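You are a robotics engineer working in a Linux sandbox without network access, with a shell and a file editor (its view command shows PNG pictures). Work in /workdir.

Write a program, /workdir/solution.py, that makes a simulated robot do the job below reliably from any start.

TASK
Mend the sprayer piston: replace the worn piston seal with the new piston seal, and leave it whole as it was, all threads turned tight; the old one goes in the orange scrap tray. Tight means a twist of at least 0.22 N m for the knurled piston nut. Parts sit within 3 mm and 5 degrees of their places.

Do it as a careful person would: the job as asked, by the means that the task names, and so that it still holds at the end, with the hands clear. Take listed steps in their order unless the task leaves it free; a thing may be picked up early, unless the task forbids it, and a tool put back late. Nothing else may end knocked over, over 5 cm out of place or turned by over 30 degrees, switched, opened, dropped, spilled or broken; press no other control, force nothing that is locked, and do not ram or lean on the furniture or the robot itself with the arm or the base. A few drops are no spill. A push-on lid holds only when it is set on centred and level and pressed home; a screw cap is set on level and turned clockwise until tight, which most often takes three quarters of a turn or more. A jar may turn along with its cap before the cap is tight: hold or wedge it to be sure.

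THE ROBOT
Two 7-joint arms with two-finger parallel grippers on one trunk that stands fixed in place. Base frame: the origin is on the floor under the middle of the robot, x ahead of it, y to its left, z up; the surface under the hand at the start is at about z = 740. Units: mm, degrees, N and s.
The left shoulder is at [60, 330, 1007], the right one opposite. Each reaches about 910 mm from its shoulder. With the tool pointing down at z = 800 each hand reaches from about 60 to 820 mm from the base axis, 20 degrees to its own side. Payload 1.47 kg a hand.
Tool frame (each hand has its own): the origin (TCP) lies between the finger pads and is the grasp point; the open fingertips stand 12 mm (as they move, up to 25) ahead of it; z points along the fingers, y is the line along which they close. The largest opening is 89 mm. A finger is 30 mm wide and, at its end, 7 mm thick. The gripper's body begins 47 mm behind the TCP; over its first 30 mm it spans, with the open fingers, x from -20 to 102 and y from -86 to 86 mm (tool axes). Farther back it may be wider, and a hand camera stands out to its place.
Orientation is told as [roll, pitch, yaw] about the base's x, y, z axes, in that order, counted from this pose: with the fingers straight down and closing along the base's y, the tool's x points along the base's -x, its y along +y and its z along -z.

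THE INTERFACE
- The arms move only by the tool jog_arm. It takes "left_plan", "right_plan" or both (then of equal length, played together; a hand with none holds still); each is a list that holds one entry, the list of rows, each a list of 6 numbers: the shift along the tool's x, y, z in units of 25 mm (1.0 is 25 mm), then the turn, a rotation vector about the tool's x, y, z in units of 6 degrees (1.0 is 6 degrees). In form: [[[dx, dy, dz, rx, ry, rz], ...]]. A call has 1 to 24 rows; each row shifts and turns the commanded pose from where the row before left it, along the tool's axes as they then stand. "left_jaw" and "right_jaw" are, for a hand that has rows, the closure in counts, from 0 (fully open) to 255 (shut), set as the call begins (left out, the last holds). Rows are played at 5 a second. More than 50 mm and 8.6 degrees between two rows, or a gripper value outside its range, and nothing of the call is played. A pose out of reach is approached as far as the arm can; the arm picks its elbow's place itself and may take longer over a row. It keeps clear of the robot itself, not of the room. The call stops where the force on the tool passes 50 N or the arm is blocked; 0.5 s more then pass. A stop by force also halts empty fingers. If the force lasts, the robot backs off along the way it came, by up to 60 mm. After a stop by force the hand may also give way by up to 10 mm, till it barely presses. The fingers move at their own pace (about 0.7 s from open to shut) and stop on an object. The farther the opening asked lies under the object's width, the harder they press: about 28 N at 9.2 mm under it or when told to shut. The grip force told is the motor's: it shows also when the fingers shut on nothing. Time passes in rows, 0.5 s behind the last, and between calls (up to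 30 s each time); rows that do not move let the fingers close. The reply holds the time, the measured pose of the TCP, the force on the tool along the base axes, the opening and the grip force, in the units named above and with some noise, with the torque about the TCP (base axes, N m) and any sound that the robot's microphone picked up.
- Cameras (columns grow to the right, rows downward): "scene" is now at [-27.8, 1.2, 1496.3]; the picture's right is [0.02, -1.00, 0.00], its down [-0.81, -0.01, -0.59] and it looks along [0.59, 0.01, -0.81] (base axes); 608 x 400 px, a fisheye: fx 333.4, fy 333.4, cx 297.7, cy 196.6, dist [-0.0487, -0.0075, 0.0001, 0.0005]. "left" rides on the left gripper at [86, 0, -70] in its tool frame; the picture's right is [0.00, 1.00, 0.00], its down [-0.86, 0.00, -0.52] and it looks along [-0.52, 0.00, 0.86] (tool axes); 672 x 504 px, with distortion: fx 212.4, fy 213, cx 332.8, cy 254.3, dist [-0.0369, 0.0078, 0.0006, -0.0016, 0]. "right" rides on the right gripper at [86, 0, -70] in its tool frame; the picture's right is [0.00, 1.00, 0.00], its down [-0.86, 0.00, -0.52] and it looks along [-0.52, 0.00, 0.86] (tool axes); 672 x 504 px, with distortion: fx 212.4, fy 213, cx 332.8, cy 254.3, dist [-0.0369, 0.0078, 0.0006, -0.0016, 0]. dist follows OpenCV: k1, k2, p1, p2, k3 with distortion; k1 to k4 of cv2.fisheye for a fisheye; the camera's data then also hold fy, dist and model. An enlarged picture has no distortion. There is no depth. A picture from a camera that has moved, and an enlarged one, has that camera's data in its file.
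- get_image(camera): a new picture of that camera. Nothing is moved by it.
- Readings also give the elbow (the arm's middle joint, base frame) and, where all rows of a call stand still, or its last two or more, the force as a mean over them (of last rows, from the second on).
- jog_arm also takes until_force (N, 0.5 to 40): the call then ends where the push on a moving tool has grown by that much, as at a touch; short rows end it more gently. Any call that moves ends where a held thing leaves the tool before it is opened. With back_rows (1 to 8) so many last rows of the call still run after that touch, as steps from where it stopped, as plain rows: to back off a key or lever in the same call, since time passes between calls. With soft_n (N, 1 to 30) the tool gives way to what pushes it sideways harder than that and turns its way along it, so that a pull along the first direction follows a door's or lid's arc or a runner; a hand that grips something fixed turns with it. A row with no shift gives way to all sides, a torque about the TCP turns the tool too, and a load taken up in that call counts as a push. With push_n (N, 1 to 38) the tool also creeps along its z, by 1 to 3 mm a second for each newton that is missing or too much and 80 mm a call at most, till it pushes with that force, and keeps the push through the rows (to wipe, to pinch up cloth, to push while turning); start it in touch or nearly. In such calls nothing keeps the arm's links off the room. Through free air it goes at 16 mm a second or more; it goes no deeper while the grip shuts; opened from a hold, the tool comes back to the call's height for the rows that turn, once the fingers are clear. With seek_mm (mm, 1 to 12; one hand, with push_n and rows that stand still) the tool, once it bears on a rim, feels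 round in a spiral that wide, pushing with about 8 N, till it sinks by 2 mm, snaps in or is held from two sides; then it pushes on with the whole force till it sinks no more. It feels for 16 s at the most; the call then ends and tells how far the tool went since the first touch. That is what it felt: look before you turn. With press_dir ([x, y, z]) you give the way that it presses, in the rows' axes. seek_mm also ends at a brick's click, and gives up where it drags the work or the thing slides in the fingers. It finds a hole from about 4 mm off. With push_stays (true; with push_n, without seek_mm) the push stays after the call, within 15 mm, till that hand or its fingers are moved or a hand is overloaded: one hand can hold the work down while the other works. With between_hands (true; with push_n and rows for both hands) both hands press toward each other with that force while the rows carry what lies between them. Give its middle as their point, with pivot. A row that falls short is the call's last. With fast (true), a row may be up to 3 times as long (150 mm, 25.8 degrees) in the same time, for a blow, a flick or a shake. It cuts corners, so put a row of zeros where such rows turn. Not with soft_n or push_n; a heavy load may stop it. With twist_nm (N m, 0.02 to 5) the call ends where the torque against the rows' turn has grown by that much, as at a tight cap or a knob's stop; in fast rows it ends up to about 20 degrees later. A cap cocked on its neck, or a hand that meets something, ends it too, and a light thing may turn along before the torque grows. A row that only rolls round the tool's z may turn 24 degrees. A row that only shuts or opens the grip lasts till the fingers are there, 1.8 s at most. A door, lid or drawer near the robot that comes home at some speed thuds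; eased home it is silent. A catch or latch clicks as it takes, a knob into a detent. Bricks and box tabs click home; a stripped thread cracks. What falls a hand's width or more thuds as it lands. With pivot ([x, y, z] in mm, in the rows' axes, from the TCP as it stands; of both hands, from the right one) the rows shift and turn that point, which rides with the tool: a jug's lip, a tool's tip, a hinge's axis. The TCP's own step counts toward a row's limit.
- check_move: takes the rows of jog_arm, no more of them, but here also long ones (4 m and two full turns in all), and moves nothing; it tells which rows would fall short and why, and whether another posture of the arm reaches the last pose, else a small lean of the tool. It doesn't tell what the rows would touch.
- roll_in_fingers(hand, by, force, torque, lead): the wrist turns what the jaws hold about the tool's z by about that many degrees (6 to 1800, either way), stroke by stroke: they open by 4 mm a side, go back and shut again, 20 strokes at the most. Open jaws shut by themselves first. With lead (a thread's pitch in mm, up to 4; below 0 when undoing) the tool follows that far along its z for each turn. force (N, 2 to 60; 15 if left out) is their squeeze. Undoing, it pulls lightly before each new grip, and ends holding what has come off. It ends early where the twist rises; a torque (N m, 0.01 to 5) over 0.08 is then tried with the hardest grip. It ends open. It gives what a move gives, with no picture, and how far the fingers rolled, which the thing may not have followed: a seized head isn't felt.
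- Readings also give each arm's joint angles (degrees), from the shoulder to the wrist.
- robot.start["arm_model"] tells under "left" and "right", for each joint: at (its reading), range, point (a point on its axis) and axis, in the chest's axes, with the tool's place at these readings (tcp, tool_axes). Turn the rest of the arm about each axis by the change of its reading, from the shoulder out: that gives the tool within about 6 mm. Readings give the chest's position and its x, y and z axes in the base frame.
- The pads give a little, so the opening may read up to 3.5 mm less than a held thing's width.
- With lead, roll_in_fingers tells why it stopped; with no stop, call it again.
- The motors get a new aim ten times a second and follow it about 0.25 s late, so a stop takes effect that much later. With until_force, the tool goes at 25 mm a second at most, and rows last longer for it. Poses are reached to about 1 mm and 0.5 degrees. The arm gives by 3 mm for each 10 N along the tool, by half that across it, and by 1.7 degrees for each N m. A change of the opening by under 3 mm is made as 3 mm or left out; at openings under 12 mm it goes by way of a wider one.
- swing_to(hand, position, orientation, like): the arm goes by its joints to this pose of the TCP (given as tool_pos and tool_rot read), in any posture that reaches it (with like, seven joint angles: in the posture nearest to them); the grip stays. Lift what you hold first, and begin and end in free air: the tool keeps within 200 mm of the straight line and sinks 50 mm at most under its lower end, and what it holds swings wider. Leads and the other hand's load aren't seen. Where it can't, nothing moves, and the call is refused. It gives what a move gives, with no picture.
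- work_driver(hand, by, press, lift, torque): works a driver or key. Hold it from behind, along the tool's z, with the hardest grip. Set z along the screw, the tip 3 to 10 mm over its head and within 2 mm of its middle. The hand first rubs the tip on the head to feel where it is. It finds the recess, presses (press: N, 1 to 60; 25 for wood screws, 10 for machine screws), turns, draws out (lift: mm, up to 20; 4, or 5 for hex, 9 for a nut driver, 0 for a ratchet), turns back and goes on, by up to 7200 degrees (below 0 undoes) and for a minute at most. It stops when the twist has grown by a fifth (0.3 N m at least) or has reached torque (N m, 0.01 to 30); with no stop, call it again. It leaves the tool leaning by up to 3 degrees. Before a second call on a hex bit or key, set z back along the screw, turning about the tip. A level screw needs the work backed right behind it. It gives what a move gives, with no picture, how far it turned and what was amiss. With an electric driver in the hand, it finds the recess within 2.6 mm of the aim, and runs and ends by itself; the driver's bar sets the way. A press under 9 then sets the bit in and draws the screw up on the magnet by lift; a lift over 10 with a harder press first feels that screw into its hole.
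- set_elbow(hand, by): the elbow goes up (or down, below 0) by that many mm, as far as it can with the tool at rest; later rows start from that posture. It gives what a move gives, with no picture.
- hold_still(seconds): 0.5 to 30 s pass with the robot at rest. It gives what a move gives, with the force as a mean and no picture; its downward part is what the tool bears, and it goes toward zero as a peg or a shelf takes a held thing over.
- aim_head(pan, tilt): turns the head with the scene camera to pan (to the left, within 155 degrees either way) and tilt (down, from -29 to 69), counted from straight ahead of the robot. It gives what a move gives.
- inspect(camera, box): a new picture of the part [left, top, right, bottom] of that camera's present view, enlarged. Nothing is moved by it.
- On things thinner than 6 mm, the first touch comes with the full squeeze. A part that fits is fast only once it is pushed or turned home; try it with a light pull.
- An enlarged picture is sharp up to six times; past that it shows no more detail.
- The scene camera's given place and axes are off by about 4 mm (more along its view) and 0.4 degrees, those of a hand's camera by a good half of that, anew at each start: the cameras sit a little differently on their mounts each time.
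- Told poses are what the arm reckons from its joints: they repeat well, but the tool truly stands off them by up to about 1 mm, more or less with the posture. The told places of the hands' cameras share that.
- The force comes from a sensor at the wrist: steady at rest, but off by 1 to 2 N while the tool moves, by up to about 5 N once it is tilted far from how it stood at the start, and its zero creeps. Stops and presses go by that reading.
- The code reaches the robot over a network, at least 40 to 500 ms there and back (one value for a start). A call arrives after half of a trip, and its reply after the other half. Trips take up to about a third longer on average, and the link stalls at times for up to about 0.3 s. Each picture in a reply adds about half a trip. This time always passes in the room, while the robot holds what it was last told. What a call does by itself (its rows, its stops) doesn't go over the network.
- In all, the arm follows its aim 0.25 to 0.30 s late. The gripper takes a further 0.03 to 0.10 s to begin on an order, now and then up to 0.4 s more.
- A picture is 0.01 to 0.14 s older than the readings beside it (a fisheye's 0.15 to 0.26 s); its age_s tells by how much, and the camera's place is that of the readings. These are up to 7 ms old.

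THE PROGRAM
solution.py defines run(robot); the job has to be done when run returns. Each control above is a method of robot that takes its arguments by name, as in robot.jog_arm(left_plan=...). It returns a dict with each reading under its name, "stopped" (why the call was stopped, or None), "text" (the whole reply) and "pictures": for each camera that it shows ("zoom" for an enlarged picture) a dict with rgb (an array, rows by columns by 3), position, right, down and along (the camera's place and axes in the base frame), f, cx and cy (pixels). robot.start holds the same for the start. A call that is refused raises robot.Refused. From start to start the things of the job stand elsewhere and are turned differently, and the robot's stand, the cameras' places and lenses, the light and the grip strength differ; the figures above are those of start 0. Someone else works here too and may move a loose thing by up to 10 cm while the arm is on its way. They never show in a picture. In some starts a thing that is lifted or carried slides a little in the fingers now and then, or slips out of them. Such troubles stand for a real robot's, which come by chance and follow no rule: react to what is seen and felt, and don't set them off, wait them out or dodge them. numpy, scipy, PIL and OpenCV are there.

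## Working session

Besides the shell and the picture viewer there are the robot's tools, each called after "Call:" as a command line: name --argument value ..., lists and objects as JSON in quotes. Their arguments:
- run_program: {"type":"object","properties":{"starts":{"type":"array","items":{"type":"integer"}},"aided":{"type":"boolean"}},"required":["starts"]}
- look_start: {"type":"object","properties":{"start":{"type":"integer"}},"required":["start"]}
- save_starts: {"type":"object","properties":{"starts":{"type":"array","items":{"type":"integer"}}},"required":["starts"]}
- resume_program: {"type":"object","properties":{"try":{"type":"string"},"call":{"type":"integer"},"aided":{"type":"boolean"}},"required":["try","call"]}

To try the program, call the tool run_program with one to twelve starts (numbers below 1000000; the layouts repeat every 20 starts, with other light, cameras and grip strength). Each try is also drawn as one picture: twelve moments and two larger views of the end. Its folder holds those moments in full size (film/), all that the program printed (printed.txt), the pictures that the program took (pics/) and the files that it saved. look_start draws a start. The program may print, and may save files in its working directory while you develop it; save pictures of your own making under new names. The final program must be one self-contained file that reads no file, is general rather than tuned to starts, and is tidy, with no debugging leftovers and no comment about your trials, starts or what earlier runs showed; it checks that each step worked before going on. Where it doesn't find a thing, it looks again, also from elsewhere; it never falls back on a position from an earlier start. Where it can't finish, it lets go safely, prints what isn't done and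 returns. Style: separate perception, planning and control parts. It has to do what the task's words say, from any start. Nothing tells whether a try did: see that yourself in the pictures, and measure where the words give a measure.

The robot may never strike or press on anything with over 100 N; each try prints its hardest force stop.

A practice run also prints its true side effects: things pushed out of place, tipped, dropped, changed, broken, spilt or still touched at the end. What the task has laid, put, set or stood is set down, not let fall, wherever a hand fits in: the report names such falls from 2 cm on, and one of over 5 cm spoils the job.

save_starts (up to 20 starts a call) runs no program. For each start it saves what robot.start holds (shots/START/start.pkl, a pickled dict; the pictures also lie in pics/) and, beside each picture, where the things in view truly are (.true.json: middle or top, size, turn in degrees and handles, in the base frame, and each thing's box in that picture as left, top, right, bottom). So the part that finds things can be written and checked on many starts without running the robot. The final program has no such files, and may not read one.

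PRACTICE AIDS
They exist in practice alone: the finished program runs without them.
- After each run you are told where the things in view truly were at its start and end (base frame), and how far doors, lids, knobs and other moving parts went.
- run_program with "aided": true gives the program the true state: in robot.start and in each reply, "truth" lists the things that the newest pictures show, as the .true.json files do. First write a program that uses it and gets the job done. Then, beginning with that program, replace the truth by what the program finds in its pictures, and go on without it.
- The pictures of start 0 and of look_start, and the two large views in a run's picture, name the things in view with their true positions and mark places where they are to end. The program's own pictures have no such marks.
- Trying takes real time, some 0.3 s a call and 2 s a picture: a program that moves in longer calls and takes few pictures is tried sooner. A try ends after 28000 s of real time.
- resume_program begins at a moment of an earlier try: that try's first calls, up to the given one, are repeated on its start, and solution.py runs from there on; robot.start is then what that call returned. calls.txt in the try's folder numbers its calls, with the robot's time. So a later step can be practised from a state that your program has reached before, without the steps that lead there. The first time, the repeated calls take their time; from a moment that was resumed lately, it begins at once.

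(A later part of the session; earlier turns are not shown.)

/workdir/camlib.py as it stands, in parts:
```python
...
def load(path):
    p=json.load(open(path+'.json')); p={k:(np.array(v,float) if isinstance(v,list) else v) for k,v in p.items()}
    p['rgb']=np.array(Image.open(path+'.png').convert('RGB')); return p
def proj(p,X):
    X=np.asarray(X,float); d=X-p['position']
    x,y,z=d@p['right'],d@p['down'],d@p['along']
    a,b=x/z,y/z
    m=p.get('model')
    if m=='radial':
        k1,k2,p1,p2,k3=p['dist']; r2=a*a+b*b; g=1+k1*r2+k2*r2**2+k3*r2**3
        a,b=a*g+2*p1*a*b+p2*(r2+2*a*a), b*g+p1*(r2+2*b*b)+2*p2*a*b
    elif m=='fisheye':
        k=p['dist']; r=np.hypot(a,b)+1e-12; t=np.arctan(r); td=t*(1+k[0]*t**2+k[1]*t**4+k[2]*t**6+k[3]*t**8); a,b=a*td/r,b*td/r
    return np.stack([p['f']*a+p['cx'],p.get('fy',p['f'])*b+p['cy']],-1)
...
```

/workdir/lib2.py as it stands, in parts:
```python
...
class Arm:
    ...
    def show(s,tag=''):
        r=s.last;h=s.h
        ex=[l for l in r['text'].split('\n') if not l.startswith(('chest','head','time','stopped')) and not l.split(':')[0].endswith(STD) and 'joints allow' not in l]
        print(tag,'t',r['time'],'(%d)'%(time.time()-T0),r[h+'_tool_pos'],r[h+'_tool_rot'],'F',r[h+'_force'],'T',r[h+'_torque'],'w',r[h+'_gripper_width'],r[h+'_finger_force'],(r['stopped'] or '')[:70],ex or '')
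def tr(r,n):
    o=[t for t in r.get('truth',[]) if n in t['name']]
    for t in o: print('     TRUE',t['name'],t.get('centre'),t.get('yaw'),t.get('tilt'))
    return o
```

```bash
mkdir -p /workdir/src && cd /workdir && cat > src/a_head.py <<'EOF'
"""Replace the worn seal of the sprayer piston.

The nut is unscrewed, the rings are lifted off the rod one by one and parked on the table, the worn
seal goes into the scrap tray, and the piston is built up again on the new seal and tightened.

The file has four parts: perception (pictures to places), planning (reach, grasps, parking),
control (one arm's moves) and the job itself. Units are mm, degrees, N and N m, in the base frame.
"""
from dataclasses import dataclass

import cv2
import numpy as np
from scipy import ndimage
from scipy.optimize import least_squares
from scipy.spatial.transform import Rotation

UP = np.array([0.0, 0.0, 1.0])
TABLE_Z = 740.0


class Unfinished(Exception):
    """A step cannot be done; the text says why."""


def unit(vectors):
    return vectors / (np.linalg.norm(vectors, axis=-1, keepdims=True) + 1e-9)


def distance(a, b):
    """Distance between two points, seen from above."""
    return float(np.hypot(a[0] - b[0], a[1] - b[1]))


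def point(place, z):
    return np.array([place[0], place[1], z], float)


def grid(*axes):
    """All combinations of the given coordinates, along the last dimension."""
    return np.stack(np.meshgrid(*axes, indexing="ij"), axis=-1).astype(float)


def span(half, step):
    count = int(half / step + 1e-6)
    return np.arange(-count, count + 1) * step


# ---------------------------------------------------------------------------------------------
# The things of the job
# ---------------------------------------------------------------------------------------------

@dataclass(frozen=True)
class Shape:
    """A round part. Arcs are (radius, height, from, to), in degrees from the side facing the camera."""
    name: str
    height: float
    radius: float
    edges: tuple      # arcs along which a picture shows an edge
    patches: tuple    # (colour, arc): arcs that show that colour


def ring(name, height, colour):
    edges = ((22, height, -180, 180), (12, height, -180, 180), (22, 0, -65, 65), (10.5, 0, 140, 220))
    patches = ((colour, (17, height, -180, 180)), (colour, (22, height / 2, -50, 50)))
    return Shape(name, height, 22.0, edges, patches)


NEW_SEAL = ring("new piston seal", 14, "red")
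WORN_SEAL = ring("worn piston seal", 14, "dark")
BLUE_RING = ring("blue packing ring", 11, "blue")
LEATHER_RING = ring("leather packing ring", 11, "tan")
GLAND = ring("brass gland", 12, "brass")
NUT = Shape("knurled piston nut", 28, 18.2,
            edges=((10.5, 28, -180, 180), (17.8, 20, -125, 125), (14, 20, -70, 70), (18, 0, -65, 65)),
            patches=(("grey", (6, 28, -180, 180)), ("grey", (16, 20, -120, 120))))
PACKING = (BLUE_RING, LEATHER_RING, BLUE_RING, GLAND)     # above the seal, from the bottom up

# Heights on the piston, counted from the table.
PLATE_TOP, BLOCK_TOP, SEAL_SEAT, SHANK_TOP, NUT_SEAT, STUD_TOP, NUT_TOP = 8, 40, 62, 117, 121, 138, 149
PISTON = Shape("piston", NUT_TOP, 22.0,
               edges=((10.5, 149, -180, 180), (17.8, 141, -125, 125), (22, 121, -80, 80),
                      (22, 109, -70, 70), (22, 98, -70, 70), (22, 87, -70, 70), (22, 76, -70, 70)),
               patches=(("blue", (35, PLATE_TOP, -110, 110)), ("blue", (22, 81, -50, 50)),
                        ("tan", (22, 92, -50, 50)), ("blue", (22, 103, -50, 50)),
                        ("brass", (22, 115, -50, 50))))
PITCH = 1.75
TRAY_HALF, TRAY_FLOOR, TRAY_RIM = (55.0, 45.0), 4.0, 25.0

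EOF
cat > src/b_perception.py <<'EOF'

# ---------------------------------------------------------------------------------------------
# Perception
# ---------------------------------------------------------------------------------------------

# Ranges of hue, saturation and brightness, once the table's grey is scaled to (1, 1, 1).
COLOURS = {
    "red": ((-25, 11), (0.25, 1.0), (0.3, 9.0)),
    "orange": ((11, 30), (0.4, 1.0), (0.7, 9.0)),
    "tan": ((13, 35), (0.3, 1.0), (0.2, 9.0)),
    "brass": ((35, 65), (0.3, 1.0), (0.2, 9.0)),
    "blue": ((195, 245), (0.25, 1.0), (0.15, 9.0)),
    "dark": ((-25, 335), (0.0, 1.0), (0.0, 0.62)),
    "grey": ((-25, 335), (0.0, 0.4), (0.0, 9.0)),
}


class View:
    """A picture with its camera. For a hand's camera, `tool_axes` tells what the hand hides."""

    def __init__(self, picture, tool_axes=None, loaded=False, correction=0.0):
        self.picture = picture
        self.eye = np.asarray(picture["position"], float) + correction
        self.axes = np.array([picture["right"], picture["down"], picture["along"]], float)
        self.tool_axes, self.loaded = tool_axes, loaded
        rgb = np.asarray(picture["rgb"], np.float32)
        pixels = rgb[::4, ::4].reshape(-1, 3)
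        brightest = pixels.max(axis=1)
        greys = pixels[(np.ptp(pixels, axis=1) < 0.25 * brightest) & (brightest > 55)]
        self.rgb = rgb / (np.median(greys, axis=0) if len(greys) else np.float32(128))
        self.hsv = cv2.cvtColor(cv2.GaussianBlur(self.rgb, (0, 0), 0.7), cv2.COLOR_RGB2HSV)
        self.tone = np.sqrt(self.rgb + np.float32(0.02))
        self.cache = {}

    def project(self, points):
        local = (points - self.eye) @ self.axes.T
        depth = np.maximum(local[..., 2], 1.0)
        a, b = local[..., 0] / depth, local[..., 1] / depth
        r2, k = a * a + b * b, self.picture.get("dist")
        if self.picture.get("model") == "fisheye":
            r = np.sqrt(r2) + 1e-9
            t = np.arctan(r)
            gain = t * np.polyval([k[3], k[2], k[1], k[0], 1], t * t) / r
            a, b = a * gain, b * gain
        elif k is not None:
            gain = np.polyval([k[4], k[1], k[0], 1], np.minimum(r2, 5.0))
            a, b = (a * gain + 2 * k[2] * a * b + k[3] * (r2 + 2 * a * a),
                    b * gain + k[2] * (r2 + 2 * b * b) + 2 * k[3] * a * b)
        f = self.picture["f"]
        return np.stack([f * a + self.picture["cx"], self.picture.get("fy", f) * b + self.picture["cy"]], -1)

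    def pixels_per_mm(self, place):
        return self.picture["f"] / np.linalg.norm(place - self.eye)

    def sees(self, points):
        """Which points are in the picture and not behind the hand or its load."""
        size = np.array(self.rgb.shape[1::-1])
        pixels = self.project(points)
        seen = np.all((pixels > 1) & (pixels < size - 2), axis=-1) & ((points - self.eye) @ self.axes[2] > 20)
        if self.tool_axes is not None:
            ray = (points - self.eye) @ self.tool_axes
            forward, sideways = -ray[..., 0] / ray[..., 2], np.abs(ray[..., 1] / ray[..., 2])
            seen &= (forward < 0.72) | ((sideways > 0.9 * forward) & (forward < 1.4))
            if self.loaded:
                seen &= (forward < 0.55) | (sideways > 0.3)
        return seen

    @staticmethod
    def read(image, pixels):
        """Bilinear samples of an image at any array of pixel positions."""
        flat = pixels.reshape(-1, 2).astype(np.float32)
        padded = np.pad(flat, ((0, -len(flat) % 1024), (0, 0))).reshape(-1, 1024, 2)
        values = cv2.remap(image, padded, None, cv2.INTER_LINEAR, borderMode=cv2.BORDER_REPLICATE)
        return values.reshape(-1, *image.shape[2:])[:len(flat)].reshape(pixels.shape[:-1] + image.shape[2:])

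    def shows(self, colour, points):
        """How far each point has the colour, from 0 to 1."""
        if colour not in self.cache:
            hue, saturation, value = cv2.split(self.hsv)
            channels = ((hue + 25) % 360 - 25, saturation, value)
            inside = [(c >= low) & (c <= high) for c, (low, high) in zip(channels, COLOURS[colour])]
            self.cache[colour] = np.all(inside, axis=0).astype(np.float32)
        return self.read(self.cache[colour], self.project(points))

    def edge_strength(self, pixels, normals, blur):
        """How clearly an edge runs through each pixel across its normal, from 0 to 1."""
        blur = round(max(blur, 0.8), 1)
        if blur not in self.cache:
            dy, dx = np.gradient(cv2.GaussianBlur(self.tone, (0, 0), blur) * blur, axis=(0, 1))
            self.cache[blur] = np.dstack([(dx * dx).sum(2), (dx * dy).sum(2), (dy * dy).sum(2)])
        xx, xy, yy = np.moveaxis(self.read(self.cache[blur], pixels), -1, 0)
        u, v = normals[..., 0], normals[..., 1]
        across = np.maximum(u * u * xx + 2 * u * v * xy + v * v * yy, 0)
        along = np.maximum(xx + yy - across, 0)
        return np.tanh(np.maximum(np.sqrt(across) - np.sqrt(along), 0) / 0.05)


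@dataclass
class Sighting:
    """Where a part was seen: the middle of its underside, its axis, and how well it fits."""
    place: np.ndarray
    axis: np.ndarray
    edges: float
    colour: float

    @property
    def score(self):
        return self.edges * self.colour

    @property
    def tilt(self):
        return float(np.degrees(np.arccos(min(self.axis[2], 1.0))))


def trace(view, arcs, places, axes, step):
    """Points and tangents along arcs of a part, for any number of places and axes of it."""
    rows = [(radius, height, angle) for radius, height, start, end in arcs
            for angle in np.radians(np.arange(start + step / 2, end, step))]
    radius, height, angle = np.array(rows).T[..., None]
    to_eye = view.eye - places
    front = unit(to_eye - axes * np.sum(to_eye * axes, axis=-1, keepdims=True))
    side = np.cross(axes, front)
    places, axes, front, side = (v[..., None, :] for v in (places, axes, front, side))
    points = places + height * axes + radius * (np.cos(angle) * front + np.sin(angle) * side)
    return points, np.cos(angle) * side - np.sin(angle) * front


def outline(view, shape, places, axes, step):
    """Pixels and normals of the edges that a part would show."""
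    points, tangents = trace(view, shape.edges, places, axes, step)
    pixels = view.project(points)
    along = unit(view.project(points + 0.5 * tangents) - pixels)
    return pixels, along[..., ::-1] * [1, -1]


def edge_score(view, shape, places, axes, slack):
    """The share of a part's edges that the picture shows within about `slack` mm."""
    scale = view.pixels_per_mm(np.reshape(places, (-1, 3)).mean(axis=0))
    return view.edge_strength(*outline(view, shape, places, axes, 15), slack * scale).mean(axis=-1)


def colour_score(view, shape, places, axes):
    """The share of a part's patches that are in view and have their colours."""
    shares = []
    for colour, arc in shape.patches:
        points = trace(view, [arc], places, axes, 30)[0]
        shares.append((view.shows(colour, points) * view.sees(points)).mean(axis=-1))
    return np.mean(shares, axis=0)


def refine(view, shape, place, axis, play=(5.0, 5.0, 0.01, 0.01, 0.01)):
    """Snap a part onto its edges. `play` is how far it may shift (x, y, z) and lean (about x, y)."""
    def pose(change):
        return place + change[:3], Rotation.from_rotvec([*change[3:], 0], degrees=True).apply(axis)

    def misfit(change):
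        pixels = outline(view, shape, *pose(change), 6)[0]
        gaps = np.sum((pixels - found) * normals, axis=-1) / scale
        return np.concatenate([weights * gaps, 0.3 * change / play])

    scale, change = view.pixels_per_mm(place), np.zeros(5)
    smooth = cv2.GaussianBlur(view.tone, (0, 0), max(0.6, 0.2 * scale))
    for reach in (1.5, 1.0, 0.7):
        pixels, normals = outline(view, shape, *pose(change), 6)
        steps = np.linspace(-1, 1, 41) * max(reach * scale, 1.5)
        profiles = view.read(smooth, pixels[:, None] + steps[:, None] * normals[:, None])
        slope = np.linalg.norm(np.gradient(profiles, steps / scale, axis=1), axis=-1)
        crest = (slope / (slope.max(axis=1, keepdims=True) + 1e-9)) ** 6
        found = pixels + normals * ((crest * steps).sum(axis=1) / (crest.sum(axis=1) + 1e-9))[:, None]
        weights = np.tanh((slope.max(axis=1) - slope.min(axis=1)) / 0.08)
        change = least_squares(misfit, change, loss="cauchy", f_scale=0.25, max_nfev=15).x
    place, axis = pose(change)
    return Sighting(place, axis, float(edge_score(view, shape, place, axis, 0.4)),
                    float(colour_score(view, shape, place, axis)))


def find(view, shape, centre, reach, floor):
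    """Sightings of a part standing at height `floor` within `reach` of a centre, the best first."""
    places = point(centre, floor) + grid(span(reach, 2.5), span(reach, 2.5), [0])[:, :, 0]
    scores = np.zeros(places.shape[:2])
    likely = view.sees(places + shape.height * UP)
    likely[likely] = colour_score(view, shape, places[likely], UP) > 0.5
    if not likely.any():
        return []
    scores[likely] = edge_score(view, shape, places[likely], UP, 1.2)
    peaks = (scores == ndimage.maximum_filter(scores, 11)) & (scores > 0.2)
    sightings = []
    for place in places[peaks][np.argsort(-scores[peaks])[:4]]:
        nearby = place + grid(span(2.5, 0.5), span(2.5, 0.5), [0]).reshape(-1, 3)
        sightings.append(refine(view, shape, nearby[edge_score(view, shape, nearby, UP, 0.5).argmax()], UP))
    return sorted(sightings, key=lambda sighting: -sighting.score)


def find_held(view, shape, tcp, tool_axes, depth):
    """The sighting of a held part whose underside should lie `depth` ahead of the TCP."""
    offsets = grid(span(12, 1.2), span(3.6, 1.2), depth + span(8, 2), span(24, 6)).reshape(-1, 4)
    places = tcp + offsets[:, :3] @ tool_axes.T
    lean = np.radians(offsets[:, 3:])
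    axes = np.sin(lean) * tool_axes[:, 0] - np.cos(lean) * tool_axes[:, 2]
    scores = edge_score(view, shape, places, axes, 0.7)
    scores -= 0.002 * np.abs(offsets[:, 3]) + 0.004 * np.abs(offsets[:, 2] - depth)
    sightings = [refine(view, shape, places[i], axes[i], play=(5, 5, 4, 4, 4)) for i in np.argsort(-scores)[:3]]
    return max(sightings, key=lambda sighting: sighting.edges)


@dataclass
class Tray:
    centre: np.ndarray
    yaw: float
    score: float

    def margin(self, places):
        """How far inside the rim the places lie; below zero outside."""
        offset = np.asarray(places)[..., :2] - self.centre
        c, s = np.cos(np.radians(self.yaw)), np.sin(np.radians(self.yaw))
        local = np.abs(offset @ np.array([[c, -s], [s, c]]))
        return np.min(TRAY_HALF - local, axis=-1)


def find_tray(view, centre, reach):
    """The orange rectangle that fits best within `reach` of a centre, or None."""
    cells = point(centre, TABLE_Z + 0.7 * TRAY_RIM) + grid(span(reach + 80, 3), span(reach + 80, 3), [0])[:, :, 0]
    orange = ((2 * view.shows("orange", cells) - 1) * view.sees(cells)).astype(np.float32)
    best = None
    for yaw in range(0, 180, 6):
        margin = Tray(np.zeros(2), yaw, 0).margin(grid(span(84, 3), span(84, 3)))
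        inside, around = margin > 2, (margin < -2) & (margin > -14)
        scores = cv2.filter2D(orange, -1, 0.6 * inside / inside.sum() - 0.4 * around / around.sum(),
                              borderType=cv2.BORDER_CONSTANT)
        if best is None or scores.max() > best.score:
            best = Tray(cells.reshape(-1, 3)[scores.argmax(), :2], yaw, float(scores.max()))
    return best

EOF
cat > plib.py <<'EOF'
import json, glob, numpy as np, cv2, time, os
import camlib
exec(open('/workdir/src/a_head.py').read()+open('/workdir/src/b_perception.py').read())
CAM=np.array([[0,1,0],[-.857,0,-.515],[-.515,0,.857]])
def hand_axes(p):
    A=np.array([p['right'],p['down'],p['along']]); return A.T@CAM
def view(path,loaded=False):
    p=camlib.load(path[:-4] if path.endswith('.png') else path)
    hand=p['position'][2]<1400
    return View(p,hand_axes(p) if hand else None,loaded)
def overlay(v,shape,s,half=45,size=260):
    px=outline(v,shape,s.place,s.axis,8)[0]
    c=px.mean(0); h=max(half*v.pixels_per_mm(s.place),np.abs(px-c).max()+4); k=size/(2*h)
    M=np.array([[k,0,size/2-k*c[0]],[0,k,size/2-k*c[1]]])
    im=cv2.warpAffine(np.ascontiguousarray(v.picture['rgb']),M,(size,size),flags=cv2.INTER_CUBIC)
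    for q in px: 
        u=(q-c)*k+size/2; cv2.circle(im,(int(round(u[0])),int(round(u[1]))),1 if size>300 else 0,(0,255,0),-1)
    return im
def tile(ims,cols,out):
    h=max(i.shape[0] for i in ims); w=max(i.shape[1] for i in ims)
    W=np.zeros((h*((len(ims)+cols-1)//cols),w*cols,3),np.uint8)
    for k,i in enumerate(ims): W[h*(k//cols):h*(k//cols)+i.shape[0],w*(k%cols):w*(k%cols)+i.shape[1]]=i
    cv2.imwrite(out,W[...,::-1])
def truth(d):
    T={}
    for t in json.load(open(d+'/truth.json')): T[t['name']]=np.array(t.get('centre',t.get('top')))
    return T
EOF
ls runs/009_start20; cat > t1.py <<'EOF'
from plib import *
f=lambda L,t:' '.join('(%.1f,%.1f e%.2f c%.2f)'%(*(s.place[:2]-t[:2]),s.edges,s.colour) for s in L[:2])
for d in sorted(glob.glob('runs/009_*')+glob.glob('runs/010_*')):
    T=truth(d); t0=time.time()
    v=view(d+'/pics/006_zoom')
    a=find(v,PISTON,(540,30),400,740); b=find(v,NEW_SEAL,(540,30),400,740); tr=find_tray(v,(540,30),400)
    print(d[-2:],f(a,T['knurled piston nut']),'|',f(b,T['new piston seal']),'|',(tr.centre-T['scrap'][:2]).round(0),'%.2f'%tr.score,'%.1fs'%(time.time()-t0))
EOF
python3 t1.py
```

```text
calls.txt
film
film.png
pics
printed.txt
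solution.py
truth.json
20 (2.4,-5.5 e0.91 c1.00) | (1.6,-6.6 e0.97 c1.00) | [ 3. -8.] 0.88 2.0s
21 (-7.8,-1.6 e0.93 c1.00) (29.3,-57.6 e0.27 c0.58) | (-7.8,-2.0 e0.94 c1.00) (391.6,334.4 e0.38 c0.59) | [-13.   0.] 0.86 2.4s
22 (6.9,-0.3 e0.91 c1.00) (-9.9,-2.7 e0.69 c0.48) | (5.3,0.6 e0.96 c1.00) | [3. 0.] 0.86 2.5s
23 (2.6,1.7 e0.92 c1.00) (-15.5,-3.8 e0.74 c0.48) | (0.9,0.7 e0.96 c1.00) | [1. 0.] 0.90 2.2s
24 (4.1,-2.9 e0.89 c1.00) (-13.8,-3.5 e0.71 c0.44) | (4.3,-1.8 e0.51 c0.42) | [ 4. -3.] 0.82 2.1s
25 (0.5,-0.6 e0.93 c1.00) (-14.1,-4.1 e0.72 c0.48) | (-1.1,-1.0 e0.98 c1.00) (562.7,358.3 e0.74 c0.94) | [-4. -2.] 0.88 2.8s
26 (5.7,5.6 e0.89 c0.94) (-15.4,1.9 e0.67 c0.41) | (7.5,4.6 e0.93 c1.00) | [4. 4.] 0.85 2.2s
27 (6.1,-0.8 e0.92 c1.00) (-11.8,0.2 e0.73 c0.41) | (5.9,-1.9 e0.96 c1.00) | [ 7. -1.] 0.83 2.0s
28 (5.3,-3.2 e0.89 c1.00) (-12.7,-5.3 e0.70 c0.45) | (6.4,-3.5 e0.96 c1.00) | [ 5. -3.] 0.84 2.4s
29 (2.0,8.6 e0.87 c0.91) | (2.5,6.1 e0.94 c1.00) | [5. 5.] 0.87 2.0s
30 (3.7,-2.2 e0.94 c1.00) (-14.3,-4.3 e0.75 c0.46) | (1.3,-2.6 e0.98 c1.00) (41.6,-16.2 e0.23 c0.33) | [-2. -3.] 0.82 2.5s
31 (0.4,4.7 e0.92 c0.96) (-20.6,4.2 e0.69 c0.45) | (-0.8,4.4 e0.96 c1.00) | [-3. -7.] 0.81 2.4s
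32 (3.5,-8.2 e0.91 c1.00) | (2.9,-9.0 e0.96 c1.00) (43.6,-8.9 e0.34 c0.50) | [  3. -10.] 0.79 2.1s
33 (1.7,2.0 e0.87 c1.00) (-16.3,-1.8 e0.68 c0.46) | (0.4,1.9 e0.95 c1.00) | [0. 2.] 0.80 2.4s
34 (14.0,0.1 e0.89 c1.00) (-4.8,-1.9 e0.72 c0.45) | (14.4,-1.7 e0.94 c1.00) | [ 10. -11.] 0.80 1.6s
35 (6.5,1.1 e0.94 c1.00) (-13.1,-2.9 e0.75 c0.45) | (6.5,2.0 e0.72 c0.67) | [0. 0.] 0.84 1.9s
36 (3.3,1.0 e0.94 c1.00) (-14.9,2.1 e0.75 c0.43) | (1.3,0.8 e0.96 c1.00) | [ 1. 11.] 0.80 1.9s
37 (9.0,10.1 e0.89 c1.00) (-12.6,6.2 e0.67 c0.41) | (7.5,8.0 e0.94 c1.00) | [ 3. 20.] 0.80 2.1s
38 (14.1,2.7 e0.91 c1.00) (57.4,46.5 e0.30 c0.51) | (10.3,0.9 e0.91 c1.00) | [17. 14.] 0.73 1.3s
39 (-1.0,7.7 e0.90 c1.00) (431.2,231.1 e0.25 c0.46) | (-1.4,4.6 e0.96 c1.00) | [-3.  7.] 0.83 1.5s
```

```bash
cd /workdir && cat > t2.py <<'EOF'
from plib import *
ims=[]
for d in sorted(glob.glob('runs/009_*')+glob.glob('runs/010_*')):
    T=truth(d)
    if d[-2:] not in '31 34 36 37 38 20'.split(): continue
    v=view(d+'/pics/006_zoom'); tr=find_tray(v,(540,30),400)
    cells=point(tr.centre,757)+grid(span(90,.8),span(90,.8),[0])[:,:,0]
    im=(np.clip(v.read(v.rgb,v.project(cells))*120,0,255)).astype(np.uint8); m=tr.margin(cells)
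    im[np.abs(m)<.4]=(0,255,0); ims.append(im); ims.append(np.dstack([v.shows('orange',cells)*255]*3).astype(np.uint8))
tile(ims,6,'v/a.png')
EOF
python3 t2.py
```

```text
(no output)
```

View /workdir/v/a.png

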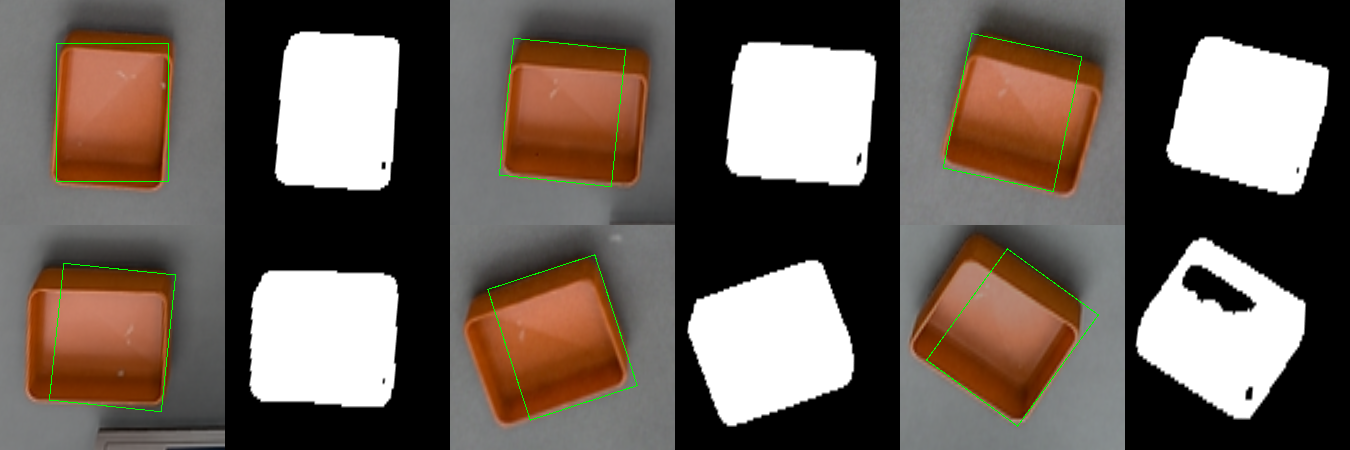

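```bash
cd /workdir && python3 - <<'EOF'
s=open('src/b_perception.py').read()
i=s.index('def find_tray')
s=s[:i]+'''def find_tray(view, centre, reach):
    """The place within about `reach` of a centre where the tray's outline fits the orange best."""
    window = grid(span(93, 3), span(93, 3))
    for half, yaw_step in ((reach + 90, 30), (105, 5)):
        cells = point(centre, TABLE_Z + TRAY_RIM) + grid(span(half, 3), span(half, 3), [0])[:, :, 0]
        orange = ((2 * view.shows("orange", cells) - 1) * view.sees(cells)).astype(np.float32)
        foot_shift = (view.eye[:2] - centre[:2]) * TRAY_RIM / (view.eye[2] - TABLE_Z)
        trays = []
        for yaw in range(0, 180, yaw_step):
            rim = Tray(np.zeros(2), yaw, 0)
            margin = np.maximum(rim.margin(window), rim.margin(window - foot_shift) - 3)
            inside, around = margin > 1, (margin < -1) & (margin > -13)
            scores = cv2.filter2D(orange, -1, 0.6 * inside / inside.sum() - 0.4 * around / around.sum(),
                                  borderType=cv2.BORDER_CONSTANT)
            trays.append(Tray(cells.reshape(-1, 3)[scores.argmax(), :2], yaw, float(scores.max())))
        best = max(trays, key=lambda tray: tray.score)
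        centre = best.centre
    return best

'''
s=s.replace('"orange": ((11, 30), (0.4, 1.0), (0.7, 9.0))','"orange": ((10, 30), (0.3, 1.0), (0.55, 9.0))')
open('src/b_perception.py','w').write(s)
EOF
cat > t1.py <<'EOF'
from plib import *
f=lambda L,t:' '.join('(%.1f,%.1f e%.2f c%.2f)'%(*(s.place[:2]-t[:2]),s.edges,s.colour) for s in L[:2])
for d in sorted(glob.glob('runs/009_*')+glob.glob('runs/010_*')):
    T=truth(d); t0=time.time()
    v=view(d+'/pics/006_zoom'); tr=find_tray(v,np.array([540,30]),400)
    o=[d[-2:],(tr.centre-T['scrap'][:2]).round(0),'%.2f'%tr.score]
    for p in sorted(glob.glob(d+'/pics/0[01][1-9]_[lr]*.png')+glob.glob(d+'/pics/010_[lr]*.png')):
        v=view(p); tcp=v.eye+v.tool_axes@[-86,0,70]
        if distance(tcp,T['knurled piston nut'])<10: o+=['S',f(find(v,PISTON,tcp,60,740),T['knurled piston nut'])]
        if distance(tcp,T['new piston seal'])<10: o+=['N',f(find(v,NEW_SEAL,tcp,130,740),T['new piston seal'])]
        if distance(tcp,T['scrap'])<10: tr=find_tray(v,tcp,130); o+=['T',(tr.centre-T['scrap'][:2]).round(0),'%.2f'%tr.score]
    print(*o,'%.1fs'%(time.time()-t0))
EOF
python3 t1.py
cat > t3.py <<'EOF'
from plib import *
ims=[]
for d in ['runs/007_start0','runs/007_start13','runs/007_start15']:
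    Z=sorted(glob.glob(d+'/pics/*_zoom.png'))[1:]
    K=[(NUT,27.5),(GLAND,25.6),(BLUE_RING,25.6),(LEATHER_RING,25.6),(BLUE_RING,25.6),(WORN_SEAL,31.6),(NEW_SEAL,31.6),(BLUE_RING,25.6),(LEATHER_RING,25.6),(BLUE_RING,25.6),(GLAND,25.6),None,(NUT,27.5)]
    for p,k in zip(Z,K):
        if k is None: continue
        v=view(p); tcp=v.eye+v.tool_axes@[-86,0,70]; t0=time.time()
        s=find_held(v,k[0],tcp,v.tool_axes,k[1])
        print(p[5:],k[0].name[:8],((s.place-tcp)@v.tool_axes-[0,0,k[1]]).round(1),np.degrees(s.axis@v.tool_axes)[:2].round(1),'e%.2f c%.2f %.1fs'%(s.edges,s.colour,time.time()-t0))
        ims.append(overlay(v,k[0],s,30,310))
tile(ims[:25],5,'v/a.png')
EOF
python3 t3.py
```

```text
20 [ 3. -8.] 0.96 S (2.9,-0.2 e0.66 c0.86) N (1.4,-1.5 e0.85 c0.98) T [4. 0.] 0.97 1.0s
21 [-10.   0.] 0.96 S (1.8,0.2 e0.75 c1.00) (23.6,-37.4 e0.31 c0.44) N (0.9,-1.8 e0.94 c0.99) T [-0.  2.] 0.98 1.1s
22 [6. 0.] 0.96 S (-0.3,-0.1 e0.78 c0.87) N (-2.2,-0.8 e0.80 c0.94) T [ 0. -1.] 0.99 0.9s
23 [1. 0.] 0.98 S (1.2,1.8 e0.83 c0.95) N (1.0,1.9 e0.93 c1.00) T [4. 0.] 0.98 0.9s
24 [ 4. -3.] 0.97 S (0.1,-1.8 e0.72 c0.90) (16.3,-38.8 e0.35 c0.45) N (-0.4,-2.5 e0.93 c1.00) T [-1.  3.] 0.99 0.9s
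25 [-1. -2.] 0.96 S (0.3,-2.1 e0.74 c0.80) N (-0.1,-2.1 e0.91 c1.00) T [ 0. -3.] 0.96 0.9s
26 [7. 7.] 0.96 S (-0.2,0.9 e0.77 c0.86) T [0. 3.] 0.98 N (-2.2,1.2 e0.85 c0.86) 0.9s
27 [ 7. -1.] 0.97 S (1.9,-1.5 e0.76 c0.86) N (2.1,-3.1 e0.92 c1.00) T [-4.  4.] 0.99 1.2s
28 [ 8. -3.] 0.99 S (0.5,0.1 e0.78 c0.92) N (-1.0,-1.3 e0.90 c1.00) T [ 2. -2.] 0.97 1.0s
29 [5. 5.] 0.96 0.3s
30 [ 1. -3.] 0.97 S (-1.3,-1.3 e0.85 c0.95) (-8.4,-40.3 e0.20 c0.51) N (-1.4,-1.0 e0.92 c1.00) T [-3. -0.] 0.97 0.9s
31 [0. 5.] 0.97 0.3s
32 [  3. -10.] 0.97 0.3s
33 [0. 2.] 0.97 S (2.1,-1.1 e0.77 c0.87) N (0.4,-3.1 e0.88 c0.98) T [ 1. -3.] 0.97 1.2s
34 [13. -2.] 0.96 0.2s
35 [3. 3.] 0.96 S (-1.2,-1.1 e0.79 c0.85) (24.9,-40.8 e0.31 c0.45) N (-2.6,-1.6 e0.75 c0.85) T [-2.  1.] 0.93 1.0s
36 [4. 2.] 0.96 0.2s
37 [9. 8.] 0.96 S (5.3,1.8 e0.74 c0.85) N (5.5,-0.9 e0.93 c1.00) T [-3.  3.] 0.97 1.1s
38 [11.  2.] 0.95 0.3s
39 [0. 7.] 0.96 S (2.5,1.7 e0.68 c0.79) N (2.9,0.8 e0.89 c1.00) T [4. 1.] 0.97 1.0s
007_start0/pics/052_zoom.png knurled  [ 2.7 -1.6 -4.5] [-1.4  0.6] e0.84 c0.00 0.7s
007_start0/pics/065_zoom.png brass gl [-1.5 -1.6 -1.4] [0.1 0. ] e0.96 c0.00 0.6s
007_start0/pics/079_zoom.png blue pac [-1.8 -1.6 -1.6] [-0.2  0. ] e0.93 c0.00 0.5s
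007_start0/pics/092_zoom.png leather  [-2.3 -1.6 -0.9] [0. 0.] e0.87 c0.00 0.4s
007_start0/pics/105_zoom.png blue pac [-1.3 -1.6 -1.7] [-0.2  0.1] e0.94 c0.00 0.4s
007_start0/pics/118_zoom.png worn pis [-1.2 -1.6 -0.5] [ 0.3 -0.1] e0.85 c0.33 0.4s
007_start0/pics/133_zoom.png new pist [-1.7 -1.6 -1.4] [ 0.1 -0.1] e0.93 c0.17 0.4s
007_start0/pics/146_zoom.png blue pac [-1.1 -1.6 -0.1] [-0.3 -0.1] e0.91 c0.00 0.5s
007_start0/pics/161_zoom.png leather  [-1.9 -1.7 -2.8] [-0.3  0.5] e0.88 c0.00 0.5s
007_start0/pics/174_zoom.png blue pac [-2.1 -1.6 -0.8] [-0.3  0.1] e0.88 c0.00 0.5s
007_start0/pics/189_zoom.png brass gl [-1.1 -1.6 -1.7] [0.  0.1] e0.96 c0.00 0.5s
007_start0/pics/203_zoom.png knurled  [-7.4  2.3 -1.8] [-0.   0.6] e0.27 c0.00 0.5s
007_start13/pics/052_zoom.png knurled  [-0.5  2.2 -0.4] [-1.5 -0.4] e0.84 c0.00 0.5s
007_start13/pics/066_zoom.png brass gl [-5.6  2.1  3.3] [0.2 0.2] e0.96 c0.00 0.8s
007_start13/pics/079_zoom.png blue pac [-5.6  2.1  3.5] [-0.1  0.1] e0.94 c0.00 0.6s
007_start13/pics/093_zoom.png leather  [-6.5  2.2  4.3] [-0.4 -0.1] e0.90 c0.00 0.5s
007_start13/pics/106_zoom.png blue pac [-6.5  2.2  2.8] [-0.2 -0.1] e0.95 c0.00 0.5s
007_start13/pics/119_zoom.png worn pis [-5.4  2.2  4.2] [-0.1 -0.1] e0.82 c0.17 0.4s
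007_start13/pics/133_zoom.png new pist [-5.3  2.2  2.9] [-0.2 -0.3] e0.94 c0.17 0.4s
007_start13/pics/146_zoom.png blue pac [-7.   2.2  2.6] [-0.4 -0.3] e0.89 c0.00 0.6s
007_start13/pics/161_zoom.png leather  [-5.7  2.2  4.3] [-0.3 -0.3] e0.87 c0.00 0.6s
007_start13/pics/174_zoom.png blue pac [-4.3  2.2  3.2] [-0.6 -0.2] e0.86 c0.00 0.4s
007_start13/pics/189_zoom.png brass gl [-6.8  2.2  4.9] [0.1 0. ] e0.97 c0.00 0.4s
007_start13/pics/203_zoom.png knurled  [-0.8  2.2 -0.8] [-0.4 -0.6] e0.85 c0.00 0.5s
007_start15/pics/052_zoom.png knurled  [ 3.5  0.6 -0.2] [-1.9 -0.4] e0.84 c0.00 0.7s
007_start15/pics/066_zoom.png brass gl [-1.1  0.6  3.1] [-0.5 -0. ] e0.96 c0.17 0.8s
007_start15/pics/079_zoom.png blue pac [-1.6  0.6  3.2] [-0.6 -0. ] e0.92 c0.17 0.8s
007_start15/pics/092_zoom.png leather  [-2.1  0.6  3.7] [-1.  -0.2] e0.87 c0.17 0.7s
007_start15/pics/106_zoom.png blue pac [-0.6  0.6  2.7] [-0.5 -0.1] e0.92 c0.33 0.5s
007_start15/pics/119_zoom.png worn pis [-0.8  0.6  2.9] [-0.7 -0.2] e0.84 c0.50 0.5s
```

View /workdir/v/a.png

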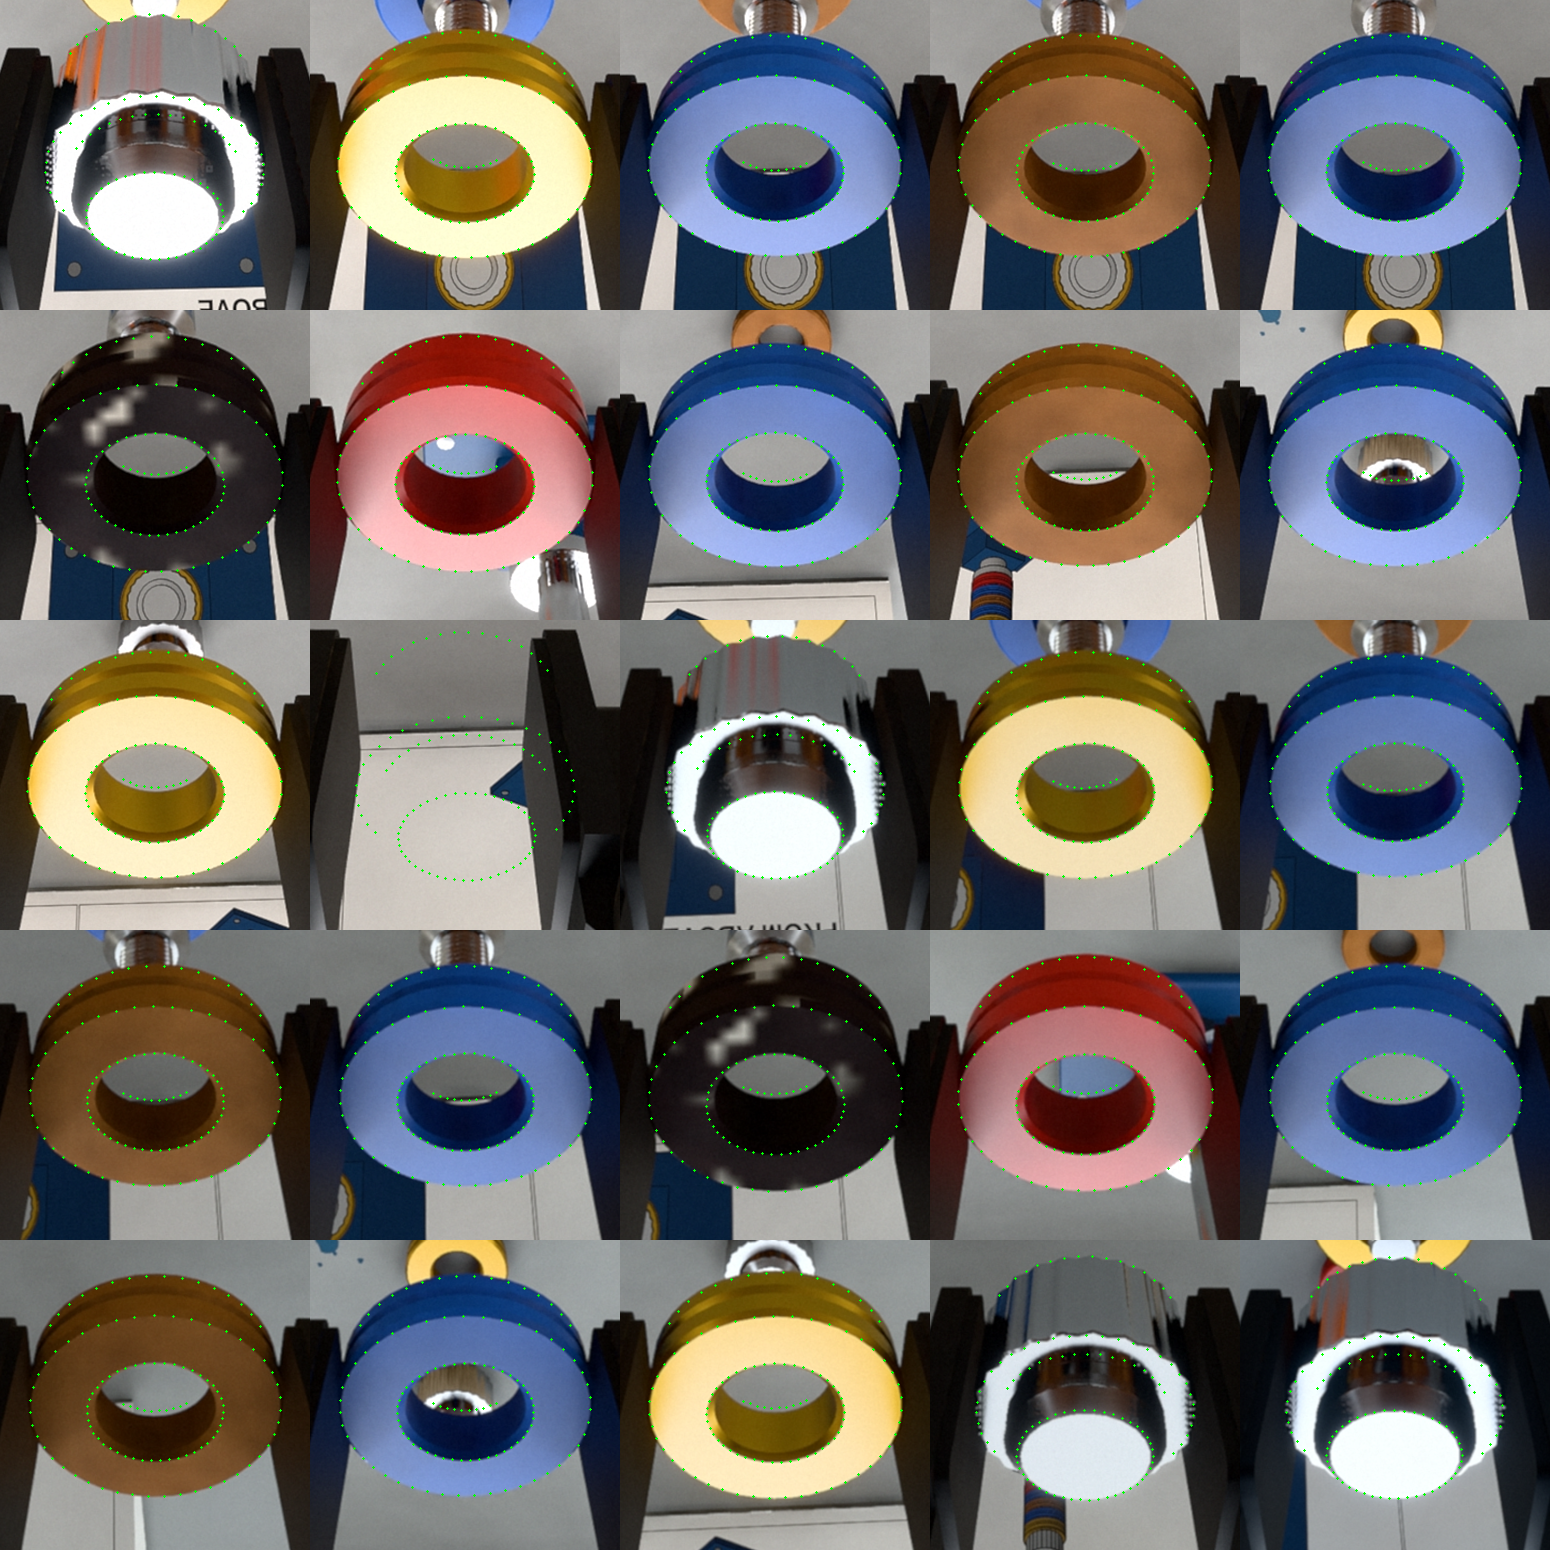

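```bash
cd /workdir && grep -h "grip90\|pull\|^up" runs/007_start{0,13,15}/printed.txt | cut -c1-120 | awk '/pull/||/grip90/' ; cat > t4.py <<'EOF'
from plib import *
B={'0':(-1.6,-1.6,-1.3),'13':(-5.9,2.2,3.6),'15':(-1.3,.6,3.1)}
from scipy.optimize import minimize
for s,n in [('0','052'),('13','052'),('13','203'),('15','052')]:
    v=view(f'runs/007_start{s}/pics/{n}_zoom'); tcp=v.eye+v.tool_axes@[-86,0,70]
    pl=tcp+v.tool_axes@(np.array(B[s])+[0,0,27.5]); ax=-v.tool_axes[:,2]
    o=[]
    for (r,z,a,b) in [(11,28,-180,180),(18.2,20,-125,125),(14.5,20,-70,70),(18.2,0,-65,65)]:
        best=None
        for dr in span(1.2,.1):
            sh=Shape('',0,0,((r+dr,z,a,b),),())
            G=grid(span(2.4,.2),[0],[0]).reshape(-1,3)
            px,nn=outline(v,sh,pl+G@v.tool_axes.T,ax,4)
            blur=1.5; v.edge_strength(px,nn,blur)
            xx,xy,yy=np.moveaxis(v.read(v.cache[blur],px),-1,0); u,w=nn[...,0],nn[...,1]
            sc=np.sqrt(np.maximum(u*u*xx+2*u*w*xy+w*w*yy,0)).mean(-1)
            if best is None or sc.max()>best[0]: best=(sc.max(),r+dr,G[sc.argmax(),0])
        o.append('r%.1f dx%.1f (%.2f)'%(best[1],best[2],best[0]))
    print(s,n,o)
EOF
python3 t4.py
```

```text
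grip90 t 24.9 (98) [490.0, 69.8, 889.2] [0.2, 0.3, 89.6] F [-4.6, 0.5, 0.6] T [0.03, -0.12, 0.04] w 36.8 25.0  
pull t 91.2 (339) [490.2, 70.6, 902.9] [0.0, 0.1, -49.9] F [-0.1, -0.3, -1.8] T [0.05, -0.02, -0.01] w 36.5 22.2  
grip90 t 26.2 (103) [540.1, 119.9, 889.0] [0.5, 0.0, 89.8] F [-3.8, 0.8, 1.3] T [0.05, 0.23, 0.03] w 36.9 25.0  
pull t 94.6 (346) [540.3, 120.1, 902.3] [0.0, 0.2, -50.0] F [0.0, -2.2, -1.9] T [-0.04, -0.02, 0.0] w 36.0 27.9  
grip90 t 30.9 (115) [590.0, 119.4, 888.9] [0.3, 0.0, 89.8] F [-4.9, 1.7, 2.4] T [0.02, 0.32, -0.02] w 36.8 25.3  
pull t 104.4 (378) [589.9, 120.1, 902.2] [0.3, 0.0, -50.0] F [0.0, 0.1, -1.8] T [-0.02, -0.01, 0.01] w 36.8 25.3  
0 052 ['r10.6 dx-0.6 (0.21)', 'r18.7 dx0.2 (0.20)', 'r14.0 dx2.4 (0.18)', 'r19.3 dx0.2 (0.10)']
13 052 ['r10.7 dx-0.2 (0.25)', 'r18.9 dx0.6 (0.28)', 'r14.4 dx2.4 (0.23)', 'r19.2 dx1.0 (0.13)']
13 203 ['r10.7 dx-1.0 (0.24)', 'r19.1 dx-0.2 (0.25)', 'r13.8 dx2.4 (0.28)', 'r19.2 dx0.6 (0.08)']
15 052 ['r10.6 dx-0.2 (0.24)', 'r18.9 dx0.4 (0.28)', 'r14.1 dx2.4 (0.24)', 'r19.1 dx0.8 (0.14)']
```

```bash
cd /workdir && cat > t4.py <<'EOF'
from plib import *
B={'0':(-1.6,-1.6,-1.3),'13':(-5.9,2.2,3.6),'15':(-1.3,.6,3.1)}
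V=[(s,view(f'runs/007_start{s}/pics/{n}_zoom')) for s,n in [('0','052'),('13','052'),('13','203'),('15','052')]]
ims=[]
for rc,rk,zk,rb in [(10.7,19,19.6,15),(10.7,18.9,20,15.5),(10.5,18.7,19.6,15),(10.7,18.9,19,15.2),(10.7,18.9,19.6,None)]:
    sh=Shape('',28,18,((rc,28,-180,180),(rk,zk,-125,125),(rk,0,-65,65))+(((rb,zk,-70,70),) if rb else ()),NUT.patches)
    o=[]
    for s,v in V:
        tcp=v.eye+v.tool_axes@[-86,0,70]
        r=find_held(v,sh,tcp+v.tool_axes@B[s],v.tool_axes,27.5)
        o.append('%s %s e%.2f'%(((r.place-tcp)@v.tool_axes-[0,0,27.5]-B[s]).round(1),np.degrees(r.axis@v.tool_axes)[:2].round(1),r.edges))
        if s=='13' and len(o)==3: ims.append(overlay(v,sh,r,26,480))
    print(rc,rk,zk,rb,*o,sep=' | ')
tile(ims[:3],3,'v/a.png')
EOF
python3 t4.py
```

```text
10.7 | 19 | 19.6 | 15 | [ 1.1  0.1 -0.8] [-1.4 -0.2] e0.82 | [ 2.3  0.  -1.5] [-1.3 -0.3] e0.86 | [ 2.1  0.1 -1.9] [-1.5 -0.5] e0.87 | [ 1.5  0.  -0.7] [-1.7 -0.2] e0.87
10.7 | 18.9 | 20 | 15.5 | [ 1.6  0.2 -1.1] [-1.5 -0.3] e0.80 | [ 2.7  0.  -1.8] [-1.3 -0.4] e0.88 | [ 2.6  0.  -2.2] [-1.5 -0.6] e0.88 | [ 1.9 -0.  -1.1] [-1.7 -0. ] e0.87
10.5 | 18.7 | 19.6 | 15 | [ 2.   0.1 -1.6] [-1.1 -0.2] e0.85 | [ 3.1 -0.  -2.4] [-0.9 -0.3] e0.90 | [ 3.  -0.  -2.7] [-1.1 -0.4] e0.91 | [ 2.4  0.1 -1.6] [-1.3 -0.2] e0.90
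10.7 | 18.9 | 19 | 15.2 | [ 1.2  0.1 -0.8] [-1.7 -0.2] e0.84 | [ 2.2 -0.1 -1.4] [-1.5 -0.2] e0.93 | [ 2.2 -0.  -1.9] [-1.7 -0.4] e0.90 | [ 1.6 -0.  -0.7] [-2.  -0.1] e0.91
10.7 | 18.9 | 19.6 | None | [ 1.5  0.1 -1. ] [-1.6 -0.1] e0.91 | [ 2.6  0.  -1.7] [-1.5 -0.4] e0.96 | [ 2.4  0.  -2.1] [-1.6 -0.5] e0.95 | [ 1.8  0.1 -0.9] [-1.9 -0.2] e0.94
```

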